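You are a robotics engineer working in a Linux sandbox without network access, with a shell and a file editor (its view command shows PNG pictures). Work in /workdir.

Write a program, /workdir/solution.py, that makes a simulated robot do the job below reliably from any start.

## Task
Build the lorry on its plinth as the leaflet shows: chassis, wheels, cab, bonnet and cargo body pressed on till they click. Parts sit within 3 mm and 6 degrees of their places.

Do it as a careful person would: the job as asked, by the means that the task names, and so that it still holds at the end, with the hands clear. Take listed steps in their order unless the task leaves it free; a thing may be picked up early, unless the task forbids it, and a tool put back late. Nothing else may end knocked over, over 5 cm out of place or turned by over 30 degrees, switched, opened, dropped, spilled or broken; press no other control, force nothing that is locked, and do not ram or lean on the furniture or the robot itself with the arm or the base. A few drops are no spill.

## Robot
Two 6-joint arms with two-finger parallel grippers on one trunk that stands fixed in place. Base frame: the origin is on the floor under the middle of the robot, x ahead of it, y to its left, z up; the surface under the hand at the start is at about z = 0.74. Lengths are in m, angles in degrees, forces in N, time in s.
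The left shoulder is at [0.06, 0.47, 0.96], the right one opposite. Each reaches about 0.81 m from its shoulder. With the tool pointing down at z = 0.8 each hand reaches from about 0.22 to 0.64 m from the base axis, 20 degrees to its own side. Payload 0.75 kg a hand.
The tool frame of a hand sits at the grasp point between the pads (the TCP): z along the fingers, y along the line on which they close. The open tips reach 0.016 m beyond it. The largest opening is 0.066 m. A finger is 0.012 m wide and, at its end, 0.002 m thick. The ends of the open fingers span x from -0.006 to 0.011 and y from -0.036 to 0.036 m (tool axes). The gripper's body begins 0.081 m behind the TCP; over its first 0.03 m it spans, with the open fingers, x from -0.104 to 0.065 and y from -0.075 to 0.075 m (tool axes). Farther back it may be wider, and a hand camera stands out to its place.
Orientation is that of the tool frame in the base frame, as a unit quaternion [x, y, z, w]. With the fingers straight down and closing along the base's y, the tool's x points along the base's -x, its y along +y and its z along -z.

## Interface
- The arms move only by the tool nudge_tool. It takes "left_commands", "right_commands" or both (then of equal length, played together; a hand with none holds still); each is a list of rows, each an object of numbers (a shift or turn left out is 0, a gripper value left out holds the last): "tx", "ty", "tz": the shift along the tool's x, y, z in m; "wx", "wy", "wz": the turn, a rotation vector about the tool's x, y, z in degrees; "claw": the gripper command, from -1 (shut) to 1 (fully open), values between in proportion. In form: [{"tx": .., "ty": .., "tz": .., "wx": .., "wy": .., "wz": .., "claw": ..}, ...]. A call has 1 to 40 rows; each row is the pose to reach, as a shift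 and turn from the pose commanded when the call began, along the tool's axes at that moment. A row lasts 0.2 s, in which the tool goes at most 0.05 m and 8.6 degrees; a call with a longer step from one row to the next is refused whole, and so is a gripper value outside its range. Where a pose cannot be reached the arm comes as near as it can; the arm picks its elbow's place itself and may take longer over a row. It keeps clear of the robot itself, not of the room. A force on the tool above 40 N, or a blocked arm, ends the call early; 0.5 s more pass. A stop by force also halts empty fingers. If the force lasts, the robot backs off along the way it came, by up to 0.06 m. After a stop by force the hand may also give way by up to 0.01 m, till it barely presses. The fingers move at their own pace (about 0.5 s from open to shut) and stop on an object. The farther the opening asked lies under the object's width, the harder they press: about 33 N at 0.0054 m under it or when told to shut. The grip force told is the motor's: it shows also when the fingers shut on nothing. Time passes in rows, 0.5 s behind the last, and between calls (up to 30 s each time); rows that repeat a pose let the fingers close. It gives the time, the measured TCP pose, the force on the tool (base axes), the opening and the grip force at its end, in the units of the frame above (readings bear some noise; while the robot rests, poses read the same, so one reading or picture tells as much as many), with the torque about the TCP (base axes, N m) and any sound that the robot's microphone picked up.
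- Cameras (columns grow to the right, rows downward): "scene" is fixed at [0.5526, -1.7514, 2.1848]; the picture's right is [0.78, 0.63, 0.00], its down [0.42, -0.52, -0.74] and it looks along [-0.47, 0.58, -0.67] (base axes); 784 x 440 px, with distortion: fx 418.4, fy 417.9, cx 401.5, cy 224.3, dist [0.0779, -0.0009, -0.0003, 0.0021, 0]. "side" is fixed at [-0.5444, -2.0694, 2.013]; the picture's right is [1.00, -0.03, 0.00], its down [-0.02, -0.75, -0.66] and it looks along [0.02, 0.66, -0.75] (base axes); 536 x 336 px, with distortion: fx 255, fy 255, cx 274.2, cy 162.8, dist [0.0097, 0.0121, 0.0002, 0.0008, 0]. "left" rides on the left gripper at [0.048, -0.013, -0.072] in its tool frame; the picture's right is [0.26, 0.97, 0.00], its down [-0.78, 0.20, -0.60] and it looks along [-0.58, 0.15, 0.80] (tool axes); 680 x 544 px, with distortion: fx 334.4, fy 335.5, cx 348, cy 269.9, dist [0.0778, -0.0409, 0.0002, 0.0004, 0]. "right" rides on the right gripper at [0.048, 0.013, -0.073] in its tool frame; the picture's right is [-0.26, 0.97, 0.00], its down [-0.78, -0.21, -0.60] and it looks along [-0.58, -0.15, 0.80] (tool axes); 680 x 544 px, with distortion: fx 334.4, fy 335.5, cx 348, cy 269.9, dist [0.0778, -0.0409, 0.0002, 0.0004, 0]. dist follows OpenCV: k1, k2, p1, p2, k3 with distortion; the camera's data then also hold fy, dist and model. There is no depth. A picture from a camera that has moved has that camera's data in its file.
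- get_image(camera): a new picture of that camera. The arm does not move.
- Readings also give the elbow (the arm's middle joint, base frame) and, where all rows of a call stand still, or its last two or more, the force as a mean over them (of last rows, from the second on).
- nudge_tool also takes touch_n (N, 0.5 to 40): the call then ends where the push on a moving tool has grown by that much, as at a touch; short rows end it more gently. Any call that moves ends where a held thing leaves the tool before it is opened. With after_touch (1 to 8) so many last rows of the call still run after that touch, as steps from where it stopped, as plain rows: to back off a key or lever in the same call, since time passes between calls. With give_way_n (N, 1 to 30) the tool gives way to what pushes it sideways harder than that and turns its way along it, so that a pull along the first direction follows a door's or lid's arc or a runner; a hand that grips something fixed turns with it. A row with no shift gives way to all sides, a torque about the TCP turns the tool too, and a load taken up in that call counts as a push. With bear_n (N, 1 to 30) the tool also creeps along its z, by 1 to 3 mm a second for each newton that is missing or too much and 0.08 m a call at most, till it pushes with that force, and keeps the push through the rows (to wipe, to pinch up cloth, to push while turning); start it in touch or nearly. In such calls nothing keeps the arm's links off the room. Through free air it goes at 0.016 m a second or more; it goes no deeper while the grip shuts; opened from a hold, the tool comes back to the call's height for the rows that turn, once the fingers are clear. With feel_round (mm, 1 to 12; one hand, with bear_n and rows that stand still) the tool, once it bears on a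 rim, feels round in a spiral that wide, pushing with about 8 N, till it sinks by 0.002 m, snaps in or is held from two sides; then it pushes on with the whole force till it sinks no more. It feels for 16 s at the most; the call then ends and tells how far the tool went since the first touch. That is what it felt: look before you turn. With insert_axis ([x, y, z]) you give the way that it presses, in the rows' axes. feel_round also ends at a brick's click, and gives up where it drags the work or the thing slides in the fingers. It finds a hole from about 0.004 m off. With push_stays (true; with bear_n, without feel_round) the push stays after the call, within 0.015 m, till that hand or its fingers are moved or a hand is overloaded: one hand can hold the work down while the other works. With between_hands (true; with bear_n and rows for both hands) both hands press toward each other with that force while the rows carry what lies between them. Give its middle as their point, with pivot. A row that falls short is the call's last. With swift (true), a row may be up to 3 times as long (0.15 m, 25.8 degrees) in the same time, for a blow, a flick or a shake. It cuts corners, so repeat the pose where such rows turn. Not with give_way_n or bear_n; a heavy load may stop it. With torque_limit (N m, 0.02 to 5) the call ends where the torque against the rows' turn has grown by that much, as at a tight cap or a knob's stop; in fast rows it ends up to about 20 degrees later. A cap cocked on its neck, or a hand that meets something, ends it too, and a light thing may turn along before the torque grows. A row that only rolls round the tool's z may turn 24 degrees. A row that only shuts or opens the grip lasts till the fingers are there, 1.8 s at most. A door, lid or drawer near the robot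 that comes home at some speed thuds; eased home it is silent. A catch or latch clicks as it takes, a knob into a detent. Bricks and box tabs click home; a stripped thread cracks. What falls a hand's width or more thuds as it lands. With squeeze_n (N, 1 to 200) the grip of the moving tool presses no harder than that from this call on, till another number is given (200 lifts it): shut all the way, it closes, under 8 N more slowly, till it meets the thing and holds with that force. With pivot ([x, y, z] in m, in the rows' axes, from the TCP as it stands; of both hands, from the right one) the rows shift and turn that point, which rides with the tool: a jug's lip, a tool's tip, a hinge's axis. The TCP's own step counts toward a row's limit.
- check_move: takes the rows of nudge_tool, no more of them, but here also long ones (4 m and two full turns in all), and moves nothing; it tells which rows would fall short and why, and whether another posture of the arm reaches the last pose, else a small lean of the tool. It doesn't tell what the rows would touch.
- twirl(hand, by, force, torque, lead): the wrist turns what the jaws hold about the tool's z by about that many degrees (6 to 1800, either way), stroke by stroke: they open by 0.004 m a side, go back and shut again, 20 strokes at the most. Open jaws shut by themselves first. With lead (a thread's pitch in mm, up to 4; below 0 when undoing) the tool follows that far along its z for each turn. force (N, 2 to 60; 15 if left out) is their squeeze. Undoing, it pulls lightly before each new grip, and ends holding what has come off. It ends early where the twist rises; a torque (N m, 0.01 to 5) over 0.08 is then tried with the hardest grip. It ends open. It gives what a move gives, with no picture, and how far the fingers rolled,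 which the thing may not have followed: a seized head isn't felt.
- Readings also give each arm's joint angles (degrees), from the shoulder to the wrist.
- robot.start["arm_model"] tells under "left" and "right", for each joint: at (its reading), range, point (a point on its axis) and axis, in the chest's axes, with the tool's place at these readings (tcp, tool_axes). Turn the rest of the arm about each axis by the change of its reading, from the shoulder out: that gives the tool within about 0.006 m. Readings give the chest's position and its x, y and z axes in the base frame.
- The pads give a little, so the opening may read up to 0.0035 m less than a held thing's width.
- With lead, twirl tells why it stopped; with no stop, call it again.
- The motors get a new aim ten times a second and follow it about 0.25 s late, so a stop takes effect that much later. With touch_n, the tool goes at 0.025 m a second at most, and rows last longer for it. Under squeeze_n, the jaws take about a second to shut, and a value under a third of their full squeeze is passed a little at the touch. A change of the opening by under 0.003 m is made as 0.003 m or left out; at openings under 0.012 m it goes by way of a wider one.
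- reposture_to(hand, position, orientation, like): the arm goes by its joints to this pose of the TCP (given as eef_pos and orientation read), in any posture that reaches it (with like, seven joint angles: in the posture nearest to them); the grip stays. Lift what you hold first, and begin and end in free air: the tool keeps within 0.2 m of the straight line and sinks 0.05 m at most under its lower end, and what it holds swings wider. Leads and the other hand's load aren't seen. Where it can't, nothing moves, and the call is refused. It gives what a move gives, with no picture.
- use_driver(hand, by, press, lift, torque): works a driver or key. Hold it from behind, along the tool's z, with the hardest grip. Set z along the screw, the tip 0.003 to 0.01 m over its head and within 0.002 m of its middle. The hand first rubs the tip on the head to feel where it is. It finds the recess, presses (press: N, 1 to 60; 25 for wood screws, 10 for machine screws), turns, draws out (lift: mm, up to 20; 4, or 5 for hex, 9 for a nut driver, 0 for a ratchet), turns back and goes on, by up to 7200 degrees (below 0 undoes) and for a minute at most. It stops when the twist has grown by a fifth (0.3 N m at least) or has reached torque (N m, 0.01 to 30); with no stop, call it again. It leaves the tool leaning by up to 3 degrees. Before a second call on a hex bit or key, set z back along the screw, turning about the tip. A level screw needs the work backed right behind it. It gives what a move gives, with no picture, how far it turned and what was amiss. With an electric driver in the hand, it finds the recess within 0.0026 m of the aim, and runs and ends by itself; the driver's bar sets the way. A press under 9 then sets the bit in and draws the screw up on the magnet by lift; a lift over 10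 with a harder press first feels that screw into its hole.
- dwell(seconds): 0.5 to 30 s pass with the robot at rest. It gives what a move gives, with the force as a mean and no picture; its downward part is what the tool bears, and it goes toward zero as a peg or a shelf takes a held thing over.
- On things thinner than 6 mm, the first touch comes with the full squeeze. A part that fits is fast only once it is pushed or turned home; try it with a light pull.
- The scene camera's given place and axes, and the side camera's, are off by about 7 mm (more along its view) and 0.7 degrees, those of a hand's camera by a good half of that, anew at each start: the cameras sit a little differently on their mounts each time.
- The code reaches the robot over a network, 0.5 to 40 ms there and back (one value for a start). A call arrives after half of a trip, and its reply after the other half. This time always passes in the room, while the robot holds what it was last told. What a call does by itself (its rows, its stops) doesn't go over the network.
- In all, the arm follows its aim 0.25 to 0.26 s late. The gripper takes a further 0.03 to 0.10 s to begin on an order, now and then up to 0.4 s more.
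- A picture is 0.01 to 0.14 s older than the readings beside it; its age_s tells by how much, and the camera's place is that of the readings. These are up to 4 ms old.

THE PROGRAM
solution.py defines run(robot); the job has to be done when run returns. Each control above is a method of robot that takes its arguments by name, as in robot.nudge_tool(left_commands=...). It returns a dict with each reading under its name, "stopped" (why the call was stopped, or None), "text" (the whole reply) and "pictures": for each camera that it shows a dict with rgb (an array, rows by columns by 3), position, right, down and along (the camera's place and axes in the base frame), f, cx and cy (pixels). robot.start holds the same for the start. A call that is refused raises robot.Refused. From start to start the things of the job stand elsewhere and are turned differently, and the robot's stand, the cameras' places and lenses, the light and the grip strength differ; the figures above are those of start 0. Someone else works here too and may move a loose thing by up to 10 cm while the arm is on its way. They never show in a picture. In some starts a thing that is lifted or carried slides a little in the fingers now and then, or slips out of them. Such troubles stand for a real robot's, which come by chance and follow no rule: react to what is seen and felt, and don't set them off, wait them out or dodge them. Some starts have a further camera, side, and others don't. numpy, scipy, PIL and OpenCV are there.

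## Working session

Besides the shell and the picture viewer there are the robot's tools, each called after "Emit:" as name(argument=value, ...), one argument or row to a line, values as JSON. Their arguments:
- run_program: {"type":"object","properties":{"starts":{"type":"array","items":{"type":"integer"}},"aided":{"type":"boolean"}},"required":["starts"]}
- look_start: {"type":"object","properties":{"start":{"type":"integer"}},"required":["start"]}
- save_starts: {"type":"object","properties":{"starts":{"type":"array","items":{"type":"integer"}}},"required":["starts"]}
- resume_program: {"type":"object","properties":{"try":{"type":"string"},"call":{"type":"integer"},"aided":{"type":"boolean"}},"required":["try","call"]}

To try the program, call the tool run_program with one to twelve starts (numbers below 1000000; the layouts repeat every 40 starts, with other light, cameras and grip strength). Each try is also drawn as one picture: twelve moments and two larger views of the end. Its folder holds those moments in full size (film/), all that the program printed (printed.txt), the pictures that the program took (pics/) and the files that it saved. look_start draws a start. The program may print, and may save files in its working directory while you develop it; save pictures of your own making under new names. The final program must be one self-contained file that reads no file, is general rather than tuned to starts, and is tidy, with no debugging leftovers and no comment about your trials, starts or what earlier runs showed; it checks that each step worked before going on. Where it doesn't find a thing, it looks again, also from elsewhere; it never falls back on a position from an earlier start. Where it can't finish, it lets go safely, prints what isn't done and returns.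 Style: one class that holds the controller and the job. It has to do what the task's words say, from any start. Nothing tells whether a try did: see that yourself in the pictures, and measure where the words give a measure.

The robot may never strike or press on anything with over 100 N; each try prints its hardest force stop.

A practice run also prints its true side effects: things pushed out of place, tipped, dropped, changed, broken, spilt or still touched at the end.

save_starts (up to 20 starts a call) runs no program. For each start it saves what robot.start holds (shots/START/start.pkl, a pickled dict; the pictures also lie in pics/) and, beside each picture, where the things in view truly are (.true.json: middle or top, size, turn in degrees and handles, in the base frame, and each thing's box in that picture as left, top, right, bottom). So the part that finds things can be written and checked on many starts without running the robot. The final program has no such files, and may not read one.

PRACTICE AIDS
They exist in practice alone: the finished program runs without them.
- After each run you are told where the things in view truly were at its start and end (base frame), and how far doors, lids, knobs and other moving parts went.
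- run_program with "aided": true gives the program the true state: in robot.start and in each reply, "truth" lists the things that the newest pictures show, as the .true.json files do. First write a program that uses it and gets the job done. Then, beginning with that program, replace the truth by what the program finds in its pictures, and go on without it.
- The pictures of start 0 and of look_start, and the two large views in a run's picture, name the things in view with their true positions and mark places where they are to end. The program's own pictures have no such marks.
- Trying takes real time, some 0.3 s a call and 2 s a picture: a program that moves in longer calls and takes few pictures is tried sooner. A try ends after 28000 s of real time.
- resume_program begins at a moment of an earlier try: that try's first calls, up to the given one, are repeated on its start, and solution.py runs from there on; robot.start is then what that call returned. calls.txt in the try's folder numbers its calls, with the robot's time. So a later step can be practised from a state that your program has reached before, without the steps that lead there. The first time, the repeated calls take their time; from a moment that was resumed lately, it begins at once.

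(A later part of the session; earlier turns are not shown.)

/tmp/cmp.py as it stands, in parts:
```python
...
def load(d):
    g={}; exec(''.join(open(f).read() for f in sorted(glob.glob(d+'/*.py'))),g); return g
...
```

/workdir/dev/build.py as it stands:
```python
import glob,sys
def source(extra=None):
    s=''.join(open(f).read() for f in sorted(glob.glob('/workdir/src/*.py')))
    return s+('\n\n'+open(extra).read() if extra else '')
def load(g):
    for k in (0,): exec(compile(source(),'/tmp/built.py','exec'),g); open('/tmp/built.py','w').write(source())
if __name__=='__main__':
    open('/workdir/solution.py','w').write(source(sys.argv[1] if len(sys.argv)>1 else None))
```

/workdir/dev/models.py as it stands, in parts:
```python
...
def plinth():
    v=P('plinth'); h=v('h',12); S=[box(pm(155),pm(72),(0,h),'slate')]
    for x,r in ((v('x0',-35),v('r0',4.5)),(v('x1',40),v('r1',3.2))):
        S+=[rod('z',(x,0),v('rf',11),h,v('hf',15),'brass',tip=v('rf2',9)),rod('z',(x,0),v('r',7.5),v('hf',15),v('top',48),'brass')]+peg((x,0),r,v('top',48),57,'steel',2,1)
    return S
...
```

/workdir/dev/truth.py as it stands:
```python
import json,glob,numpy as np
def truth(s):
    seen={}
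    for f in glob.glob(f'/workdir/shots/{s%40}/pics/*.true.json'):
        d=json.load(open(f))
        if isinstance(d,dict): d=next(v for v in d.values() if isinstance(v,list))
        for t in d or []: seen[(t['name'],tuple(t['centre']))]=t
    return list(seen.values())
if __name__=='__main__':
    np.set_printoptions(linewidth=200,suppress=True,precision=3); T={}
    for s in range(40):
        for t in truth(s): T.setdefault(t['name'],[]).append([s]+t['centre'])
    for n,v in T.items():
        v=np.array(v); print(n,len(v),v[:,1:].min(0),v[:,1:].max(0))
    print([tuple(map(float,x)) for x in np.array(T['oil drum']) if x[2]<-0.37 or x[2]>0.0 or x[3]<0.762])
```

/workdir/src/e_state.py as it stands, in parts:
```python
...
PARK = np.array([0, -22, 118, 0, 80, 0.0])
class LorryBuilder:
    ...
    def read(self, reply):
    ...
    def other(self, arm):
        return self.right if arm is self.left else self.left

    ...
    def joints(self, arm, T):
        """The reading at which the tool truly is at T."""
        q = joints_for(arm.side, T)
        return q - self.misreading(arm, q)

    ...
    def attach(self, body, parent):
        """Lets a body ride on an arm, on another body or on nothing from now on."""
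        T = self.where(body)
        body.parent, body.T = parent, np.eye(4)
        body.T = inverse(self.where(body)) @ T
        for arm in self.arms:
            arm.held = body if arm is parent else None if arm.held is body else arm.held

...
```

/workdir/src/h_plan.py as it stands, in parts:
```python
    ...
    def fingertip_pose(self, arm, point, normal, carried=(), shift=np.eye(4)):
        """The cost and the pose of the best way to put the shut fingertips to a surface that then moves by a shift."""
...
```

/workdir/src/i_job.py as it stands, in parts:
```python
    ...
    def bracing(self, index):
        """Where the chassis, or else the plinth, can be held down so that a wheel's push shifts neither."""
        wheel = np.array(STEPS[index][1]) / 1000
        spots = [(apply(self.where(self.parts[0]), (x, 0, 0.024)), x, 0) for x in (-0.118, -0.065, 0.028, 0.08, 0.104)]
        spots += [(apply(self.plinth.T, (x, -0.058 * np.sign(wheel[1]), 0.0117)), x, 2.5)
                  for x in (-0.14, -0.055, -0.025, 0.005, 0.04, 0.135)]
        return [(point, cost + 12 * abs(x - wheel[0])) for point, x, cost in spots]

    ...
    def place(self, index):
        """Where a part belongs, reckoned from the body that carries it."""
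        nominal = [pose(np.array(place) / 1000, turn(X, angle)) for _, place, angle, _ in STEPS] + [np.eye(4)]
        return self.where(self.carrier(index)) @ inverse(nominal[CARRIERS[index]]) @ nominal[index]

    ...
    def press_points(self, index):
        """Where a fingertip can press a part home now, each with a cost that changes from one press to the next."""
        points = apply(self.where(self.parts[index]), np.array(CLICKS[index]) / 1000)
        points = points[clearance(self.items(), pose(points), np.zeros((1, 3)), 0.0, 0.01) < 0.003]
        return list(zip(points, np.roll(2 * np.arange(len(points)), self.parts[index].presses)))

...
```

```bash
cd /workdir && for d in runs/02[4-9]_start* runs/03*_start*; do [ -f $d/log.txt ] && awk '/: (plan|crept|again)/{tag=$2; if ($0 ~ /again/) tag="again"} /heard:.*(snap|click)/{print tag}' $d/log.txt; done | sort | uniq -c | sort -k2 -n | tr '\n' ';'; echo; cat > /tmp/p1.py <<'EOF'
import pickle,numpy as np,sys
from scipy.spatial.transform import Rotation as R
np.set_printoptions(precision=1,suppress=True,linewidth=200)
def show(folder,arm,a,b):
    calls={c[0]:c for c in pickle.load(open(f'/workdir/runs/{folder}/calls.pkl','rb'))}
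    n=a-1
    while n not in calls: n-=1
    p0=np.array(calls[n][3][arm+'_eef_pos']); r0=R.from_quat(calls[n][3][arm+'_orientation'])
    print(folder,a,'z axis',r0.as_matrix()[:,2]*10,'q',np.array(calls[n][3][arm+'_joint angles']))
    for n in range(a,b+1):
        r=calls[n][3]; print('  ',n,(np.array(r[arm+'_eef_pos'])-p0)*1e3,np.degrees((R.from_quat(r[arm+'_orientation'])*r0.inv()).as_rotvec()),np.array(r[arm+'_force']),'snap' in r['text'])
show('033_start48','left',245,250); show('033_start48','left',283,286); show('033_start48','left',318,322); show('033_start48','left',450,454);show('033_start48','right',536,541)
show('033_start43','right',431,436); show('033_start43','left',427,436); show('032_start12','left',351,355)
EOF
python3 /tmp/p1.py
```

```text
      7 again;     55 0;     34 1;     33 2;     31 3;     33 4;     32 7;     30 8;      1 10;     24 15;      1 18;
033_start48 245 z axis [ 2.2 -2.3 -9.5] q [ 34.6  54.1   0.   57.2   5.1  50.6 121.6]
   245 [ 0.1 -0.1  0. ] [-0.2  0.   0.1] [-1.1 10.4  1.2] False
   246 [0.1 0.  0. ] [-0.1 -0.1  0.2] [-1.4 16.1  7.8] False
   247 [ 0.2 -0.1 -0.1] [-0.  -0.1  0.2] [-2.1 21.   7.5] False
   248 [ 0.2 -0.1 -0.1] [-0.  -0.2  0.1] [-1.6 23.4  8.6] False
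   249 [-0.2 -0.8 -0.2] [-0.3  0.1  0.1] [-2.8 26.4  8.7] False
   250 [-0.2 -1.3 -0.3] [-0.2 -0.1  0.2] [-0.2  4.7  3.2] False
033_start48 283 z axis [ 0.7 -6.5 -7.6] q [ 24.3  52.7   0.   68.2  49.4  47.4 117. ]
   283 [-1.1 -1.5  0.5] [-0.1 -0.  -0.2] [-2.8  9.8  0.3] False
   284 [-3.1 -1.4 -4.4] [ 0.2  0.5 -0.1] [ 0.7 15.   2.8] False
   285 [-4.7 -2.1 -6.4] [ 0.5  0.6 -0.4] [ 1.9 19.   3.3] False
   286 [-4.8 -1.  -7.5] [ 0.8  0.8 -0.5] [-2.5  1.2 -0.2] False
033_start48 318 z axis [ 0.8 -6.5 -7.6] q [ 24.3  52.9   0.   67.9  49.4  47.4 117.3]
   318 [-0.8 -1.3  0.3] [-0.1 -0.  -0.2] [-0.9  9.2  1.5] False
   319 [-2.1 -1.2 -1.5] [-0.   0.4 -0.1] [-1.2 15.7  3.3] False
   320 [-3.3 -1.7 -4.2] [ 0.2  0.4 -0.4] [ 1.6 17.4  3.1] False
   321 [-4.6 -2.3 -7.2] [ 0.1  0.9 -0.4] [-0.5 21.3  3.9] False
   322 [-3.6 -1.1 -7.5] [ 0.3  0.6 -0.6] [-0.3  1.  -0.4] False
033_start48 450 z axis [ 0.8 -6.5 -7.6] q [ 24.4  52.9   0.   67.8  49.5  47.2 117. ]
   450 [-0.5 -0.8  0.2] [ 0.1 -0.2 -0. ] [1.  9.4 0.5] False
   451 [-2.2 -1.  -5.2] [0.4 0.5 0.1] [-2.4 13.9  3. ] False
   452 [-3.3 -1.1 -5.7] [ 0.4  0.5 -0. ] [ 4.4 15.7  2.7] False
   453 [-4.1 -2.1 -7.6] [0.4 0.9 0.2] [-4.7 24.2  4.8] True
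   454 [-3.6 -1.8 -8.5] [0.5 1.1 0.3] [-1.   0.8 -0.5] False
033_start48 536 z axis [-2.5  4.9 -8.4] q [ 45.3  49.6   0.   72.   40.   54.5 110.2]
   536 [ 0.   0.3 -0.1] [-0.1  0.1 -0.1] [ -4.9 -13.1   3.3] False
   537 [ 0.1  0.2 -0.1] [ 0.  -0.   0.2] [  1.3 -15.9   7.7] False
   538 [ 0.1  0.3 -0.1] [0. 0. 0.] [ -1.2 -20.7   7.1] False
   539 [ 0.1  0.2 -0.1] [ 0.  -0.2 -0. ] [  1.2 -24.    9. ] False
   540 [-0.4  1.   0.2] [ 0.1 -0.1 -0. ] [  0.1 -24.7   3.8] False
   541 [-0.5  1.1  0.3] [0.1 0.1 0. ] [-0.5 -6.5  4. ] False
033_start43 431 z axis [-2.5  2.9 -9.2] q [ 55.6  42.9   0.   79.5  27.4  54.9 -49.2]
   431 [0.  0.3 0.1] [ 0.  -0.   0.2] [ -0.9 -11.4  -0.2] False
   432 [0.  0.5 0. ] [-0.1 -0.1  0.2] [ -0.6 -18.    6.7] False
   433 [-0.2  1.8  0.1] [-0.1  0.1  0.2] [ -0.8 -20.2   2.4] False
   434 [-0.2  2.1  0. ] [-0.1  0.1  0.2] [  1.9 -24.4   9.5] False
   435 [-1.2  6.2  0.2] [0.6 0.1 0. ] [  0.1 -20.9   1.1] False
   436 [-1.1  5.5  0.3] [ 0.3  0.2 -0.1] [-1.5 -6.5 -0.6] False
033_start43 427 z axis [ 0.9 -4.1 -9.1] q [41.2 43.9  0.  72.  20.3 45.9 41.7]
   427 [ 0.  -0.2 -0.7] [ 0.1  0.  -0. ] [ 5.8 -5.4 10.3] False
   428 [ 0.1 -0.3 -1.1] [ 0.  -0.1 -0.1] [ 2.2 -1.7 16.4] False
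   429 [ 0.1 -0.2 -1.2] [-0.1 -0.3 -0.1] [ 2.4 -3.7 18.9] False
   430 [-0.3 -0.3 -1.7] [ 0.1 -0.4 -0.1] [-0.8 -0.7 21.6] False
   431 [-0.4 -0.2 -1.6] [ 0.2 -0.3 -0. ] [-1.6 -0.4 18.6] False
   432 [-0.4 -0.2 -1.6] [ 0.2 -0.3 -0. ] [-0.4 -1.1 18.9] False
   433 [-0.5  0.1 -1.6] [ 0.4 -0.3 -0.2] [-1.4  1.  21.3] False
   434 [-0.5  0.2 -1.6] [ 0.4 -0.3 -0.2] [-1.5  1.4 20.2] False
   435 [-0.7  1.3 -1.4] [ 0.6 -0.3 -0.3] [-3.1  4.9 23. ] False
   436 [-0.7  1.2 -1.4] [ 0.5 -0.3 -0.2] [-0.8  0.4 20. ] False
032_start12 351 z axis [ 0.8 -6.3 -7.7] q [22.9 40.1  0.  93.8 59.  40.2 16. ]
   351 [-1.7 -2.5  0.5] [-0.2 -0.  -0.2] [-2.5  6.3 -0.3] False
   352 [-1.7 -2.7  0.4] [-0.1  0.2  0.1] [-1.6 17.5  6.7] False
   353 [-1.5 -3.   0.1] [-0.1 -0.1 -0.1] [-4.3 21.2  7.8] False
   354 [-1.8 -3.9  0. ] [-0.1  0.  -0.1] [ 1.9 24.2  8.4] True
   355 [-1.9 -3.9 -0.7] [-0.1 -0.2 -0.4] [ 0.  -0.7 -0.3] False
```

```bash
cd /workdir && for s in 43 48 40 45 49 55 56 57; do echo -n "$s: "; grep -B3 -E "[1-4] wheel: crept" runs/033_start$s/log.txt | grep -oE "look \[[0-9]+" | tr '\n' ' '; echo; done; cat > /tmp/p2.py <<'EOF'
from snap import *
import subprocess,re
np.set_printoptions(precision=1,suppress=True,linewidth=200)
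for s in (43,48,40,45,49,55,56,57):
    lines=open(f'/workdir/runs/033_start{s}/log.txt').read().splitlines(); last=None
    for l in lines:
        m=re.match(r'  look \[(\d+)',l)
        if m: last=int(m[1])
        m=re.match(r' *\d+ ([1-4]) wheel: crept',l)
        if m:
            i=int(m[1]); b,arm,view,tag=load(f'033_start{s}',last); b.left.q
            helper=b.other(arm); pts=b.bracing(i)
            c=[b.fingertip_pose(helper,p,Z)[0] for p,_ in pts]
            print(s,i,'px %.0f'%(b.plinth.T[0,3]*1e3),np.array(c),flush=True)
EOF
dev/py /tmp/p2.py; head -20 dev/replay.py
```

```text
43: look [49 look [63 look [77 
48: look [35 look [49 look [73 look [92 
40: look [41 look [55 look [74 look [93 
45: look [35 look [49 look [63 look [77 
49: look [35 look [49 look [63 look [82 
55: look [46 look [60 look [74 look [93 
56: look [40 look [54 look [73 look [92 
57: look [42 look [56 look [70 look [89 
43 1 px 379 [inf inf 2.8 1.3 1.4 inf inf inf 1.6 0.8 1. ]
43 2 px 379 [0.3 0.4 3.6 inf inf 0.3 0.2 0.4 0.5 0.9 1.4]
43 3 px 378 [inf inf 3.2 0.5 0.5 inf inf inf 1.  0.5 0.4]
48 1 px 487 [inf inf 2.4 3.  3.3 1.2 1.3 1.2 2.1 1.8 inf]
48 2 px 485 [0.5 0.8 4.7 inf inf 0.4 0.5 0.6 0.9 2.  inf]
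48 2 px 485 [0.5 0.8 3.6 4.2 5.4 0.4 0.5 0.6 0.9 1.5 inf]
48 3 px 485 [2.9 2.1 0.8 1.  1.1 2.7 0.4 0.4 0.4 0.5 1.2]
40 1 px 503 [5.2 inf inf inf inf 0.9 1.4 2.3 2.  2.2 inf]
40 2 px 503 [1.  1.5 inf inf inf 0.5 1.  1.2 1.6 2.2 inf]
40 3 px 502 [inf inf 0.7 0.9 1.  inf 0.4 0.4 0.3 0.4 1.2]
40 4 px 403 [0.9 inf inf inf inf inf 4.1 inf inf inf 0.5]
45 1 px 403 [inf inf 2.2 2.2 2.5 1.2 1.7 1.  1.  1.  2. ]
45 2 px 403 [0.7 0.8 3.8 inf inf 0.4 0.5 0.6 0.9 1.1 2.1]
45 3 px 403 [inf inf 0.4 0.3 0.4 inf 0.5 0.3 0.2 0.2 0.4]
45 4 px 402 [0.8 inf inf inf 3.4 inf 2.9 inf inf inf 0.5]
49 1 px 411 [inf inf 2.2 2.1 2.3 1.8 1.6 1.1 1.4 1.  1.9]
49 2 px 410 [0.5 0.8 inf inf inf 0.4 0.5 0.8 1.1 2.5 2.5]
49 3 px 410 [inf inf 0.5 0.4 0.4 inf 1.2 0.3 0.2 0.2 0.5]
49 4 px 378 [1.6 inf inf inf inf inf inf inf inf inf 0.6]
55 1 px 427 [inf inf 4.  1.7 2.  inf inf inf 2.5 1.4 1.8]
55 2 px 427 [0.3 0.7 inf inf inf 0.3 0.4 0.8 2.2 inf 3.1]
55 3 px 427 [inf inf 1.8 0.8 0.8 inf inf 1.4 0.4 0.4 0.6]
55 4 px 395 [1.3 inf inf inf inf inf inf inf inf inf 0.5]
56 1 px 425 [inf inf 3.8 1.8 1.9 inf inf inf 2.6 1.1 1.9]
56 2 px 425 [0.4 0.7 inf inf inf 0.4 0.4 0.9 2.1 inf inf]
56 3 px 425 [inf inf 1.2 0.6 0.7 inf 2.2 1.  0.4 0.4 0.6]
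56 4 px 390 [1.7 inf inf inf inf inf inf inf inf inf 0.6]
57 1 px 456 [inf inf 1.5 1.6 1.7 2.2 1.7 0.7 0.6 0.7 1.7]
57 2 px 455 [0.3 0.5 4.1 inf inf 0.4 0.3 0.5 0.7 1.  1.8]
57 3 px 455 [inf inf 3.4 1.3 1.3 inf inf inf 1.1 0.7 1.1]
57 4 px 384 [0.1 0.5 inf inf inf inf 0.3 0.9 1.7 2.  0.7]
"""offline: rebuild the survey state from a run's raw.pkl"""
import pickle,glob,os,sys,time
sys.path.insert(0,'/workdir/dev')
import build; build.load(globals())
from truth import truth
np.set_printoptions(precision=2,suppress=True,linewidth=200)
RUNS={int(d.split('start')[1]):d for d in sorted(glob.glob('/workdir/runs/009_start*')+glob.glob('/workdir/runs/01[0-3]_start*')) if os.path.exists(d+'/raw.pkl')}
def replay(start,folder=None):
    raw=pickle.load(open((folder or RUNS[start])+'/raw.pkl','rb'))
    class R:
        start=raw[0][2]
        def get_image(s,camera):
            c,p,r=raw.pop(0); assert c==camera; b.read(r); return {'pictures':{c:p}}
    b=LorryBuilder(R()); b.face=lambda *a,**k:None; b.park=lambda *a,**k:None
    return b,b.survey()
def overlay(b,view,scale=1,only=None,crop=None):
    items,owners=b.scene(view)
    im=cv2.resize(np.clip(view.rgb,0,255).astype(np.uint8),None,fx=scale,fy=scale,interpolation=cv2.INTER_CUBIC)
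    ch=[i for i,o in enumerate(owners) if o is not None and (only is None or any(o is x for x in only))]
    if ch:
```

```bash
cd /workdir && cat > /tmp/p3.py <<'EOF'
from snap import *
import subprocess,re
np.set_printoptions(precision=1,suppress=True,linewidth=200)
for s in (43,48,40,45,49,55,56,57):
    lines=open(f'/workdir/runs/033_start{s}/log.txt').read().splitlines(); last=None
    for l in lines:
        m=re.match(r'  look \[(\d+)',l)
        if m: last=int(m[1])
        m=re.match(r' *\d+ ([1-4]) wheel: crept',l)
        if m:
            i=int(m[1]); b,arm,view,tag=load(f'033_start{s}',last)
            b.attach(arm.held,b.parts[0]); helper=b.other(arm); helper.q=PARK; arm.width=0
            up=b.place(i)[:3,2]
            cost,T=b.fingertip_pose(arm,b.press_points(i)[0][0],up)
            arm.q=b.joints(arm,T)
            pts=b.bracing(i)
            c=[b.fingertip_pose(helper,p,Z)[0] for p,_ in pts]
            print(s,i,'px %.0f cost %.1f'%(b.plinth.T[0,3]*1e3,cost),T[:3,2]*10,np.array(c),flush=True)
EOF
dev/py /tmp/p3.py; grep -n "TIP_CORNERS\b" src/*.py | head -20; sed -n '/^def finger_solids/,/^def hand_solids/p;/^def downward_turns/,/^$/p' src/*.py
```

```text
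43 1 px 379 cost 1.3 [-2.5 -4.3 -8.7] [1.6 3.  1.  1.1 1.1 0.5 0.5 0.4 0.4 0.5 1. ]
43 2 px 379 cost 1.2 [-1.1 -6.3 -7.7] [0.3 0.3 0.8 1.1 1.4 0.3 0.2 0.3 0.3 0.5 1. ]
43 3 px 378 cost 1.2 [-2.5  4.3 -8.7] [inf inf 0.6 0.4 0.5 inf 0.3 0.3 0.2 0.2 0.4]
48 1 px 487 cost 1.1 [-0.9 -4.9 -8.7] [1.3 1.3 1.6 2.5 3.2 0.4 0.5 0.6 0.9 1.2 inf]
48 2 px 485 cost 1.3 [ 1.1 -6.3 -7.7] [0.5 0.8 1.5 2.5 3.1 0.4 0.5 0.6 0.9 1.2 inf]
48 2 px 485 cost 1.4 [ 1.1 -6.3 -7.7] [0.5 0.8 1.5 2.5 3.1 0.4 0.5 0.6 0.8 1.1 inf]
48 3 px 485 cost 1.2 [-1.1  6.3 -7.7] [1.7 0.7 0.8 1.  1.2 2.4 0.2 0.2 0.3 0.5 1.2]
40 1 px 503 cost 1.2 [-1.1 -6.3 -7.7] [1.1 1.5 3.1 inf inf 0.5 1.  1.2 1.6 2.2 inf]
40 2 px 503 cost 1.4 [ 1.1 -6.3 -7.7] [1.  1.5 3.1 inf inf 0.5 1.  1.2 1.6 2.2 inf]
40 3 px 502 cost 1.4 [-1.1  6.3 -7.7] [inf 1.9 0.5 0.9 1.  inf 0.2 0.2 0.3 0.4 1.2]
40 4 px 403 cost 1.7 [ 1.1  6.3 -7.7] [0.1 0.1 0.5 0.6 0.7 inf 0.1 0.1 0.1 0.2 0.4]
45 1 px 403 cost 1.3 [-3.2 -5.6 -7.7] [0.8 1.2 1.4 1.8 2.3 0.4 0.5 0.6 0.7 1.  2. ]
45 2 px 403 cost 1.1 [-1.1 -6.3 -7.7] [0.7 0.8 1.4 1.8 2.3 0.4 0.5 0.6 0.7 1.  1.9]
45 3 px 403 cost 1.3 [-0.9  4.9 -8.7] [inf inf 0.5 0.3 0.4 inf 0.2 0.2 0.1 0.2 0.4]
45 4 px 402 cost 1.6 [ 1.1  6.3 -7.7] [0.1 0.1 0.5 0.6 0.7 inf 0.1 0.1 0.1 0.2 0.4]
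49 1 px 411 cost 1.2 [-2.5 -4.3 -8.7] [1.  1.7 1.4 1.8 2.2 0.4 0.6 0.5 0.6 0.9 1.9]
49 2 px 410 cost 1.2 [-1.1 -6.3 -7.7] [0.5 0.7 1.1 1.7 2.1 0.4 0.4 0.5 0.6 0.8 1.9]
49 3 px 410 cost 1.2 [-0.9  4.9 -8.7] [inf inf 0.4 0.4 0.5 inf 0.2 0.2 0.1 0.2 0.5]
49 4 px 378 cost 1.4 [ 1.1  6.3 -7.7] [0.1 0.1 0.7 0.6 0.7 inf 0.1 0.1 0.1 0.2 0.3]
55 1 px 427 cost 1.2 [-2.5 -4.3 -8.7] [1.1 1.9 1.2 1.6 1.7 0.4 0.5 0.5 0.5 0.6 1.8]
55 2 px 427 cost 1.2 [ 1.1 -6.3 -7.7] [0.3 0.4 0.9 1.5 1.7 0.3 0.3 0.4 0.5 0.6 1.8]
55 3 px 427 cost 1.2 [-0.9  4.9 -8.7] [inf inf 0.5 0.6 0.7 inf 0.3 0.2 0.2 0.2 0.6]
55 4 px 395 cost 1.4 [ 1.1  6.3 -7.7] [0.1 0.1 0.7 0.7 0.7 inf 0.1 0.1 0.1 0.2 0.4]
56 1 px 425 cost 1.2 [-2.5 -4.3 -8.7] [1.  1.9 1.3 1.7 1.8 0.4 0.5 0.5 0.5 0.7 1.9]
56 2 px 425 cost 1.2 [ 1.1 -6.3 -7.7] [0.4 0.5 1.  1.6 1.8 0.4 0.3 0.4 0.5 0.7 1.9]
56 3 px 425 cost 1.2 [-0.9  4.9 -8.7] [inf inf 0.6 0.5 0.6 inf 0.3 0.2 0.2 0.2 0.6]
56 4 px 390 cost 1.4 [ 1.1  6.3 -7.7] [0.1 0.1 0.7 0.7 0.7 inf 0.1 0.1 0.1 0.2 0.4]
57 1 px 456 cost 1.2 [-0.9 -4.9 -8.7] [1.9 1.9 1.  1.4 1.7 0.4 0.4 0.5 0.5 0.6 1.7]
57 2 px 455 cost 1.3 [ 1.1 -6.3 -7.7] [0.3 0.4 0.9 1.5 1.7 0.4 0.3 0.3 0.5 0.6 1.7]
57 3 px 455 cost 1.2 [-0.9  4.9 -8.7] [2.  1.8 0.8 1.  1.1 2.  0.4 0.3 0.3 0.5 1.1]
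57 4 px 384 cost 1.4 [ 1.1  6.3 -7.7] [0.1 0.1 0.8 0.8 0.7 inf 0.1 0.1 0.2 0.2 0.4]
src/d_arm.py:11:TIP_CORNERS = np.array([[x, y, 0.0157] for x in (-0.0014, 0.0086) for y in (-0.002, 0.002)])
src/g_move.py:46:        commands = path + self.lead(arm, path, drifts) + give(arm.side, path, force, TIP_CORNERS.mean(0))
src/h_plan.py:186:        corners = TIP_CORNERS @ np.swapaxes(self.pokes, 1, 2)
src/i_job.py:33:        self.push(arm, -normal, TIP_CORNERS.mean(0), forces)
def downward_turns():
    """Tool orientations of all spins that lean by up to 50 degrees from straight down."""
    leans = [turn(Z, heading) @ turn(Y, 180 - lean)
             for lean in range(0, 51, 10) for heading in range(0, 360, 20 if lean else 360)]
    return (np.array(leans)[:, None] @ about(Z, np.arange(0, 360, 22.5))).reshape(-1, 3, 3)

def finger_solids():
    """One finger, with y counted outward from its tip's inner face."""
    cuts = [((-1.4, 8.6), (-0.1, 1.9), 15.7), ((-19.1, 17.9), (5, 23.3), -32), ((-26, 24.5), (6.5, 26), -41),
            ((-27, 27.5), (7, 26.5), -48), ((-24, 23), (7.5, 26.5), -55), ((-24, 23), (7.5, 26.5), -78)]
    rings = [box(x, y, (z, z), 'finger')[0] for x, y, z in cuts]
    return [(a, b, 'finger') for a, b in zip(rings, rings[1:])]


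def hand_solids():
```

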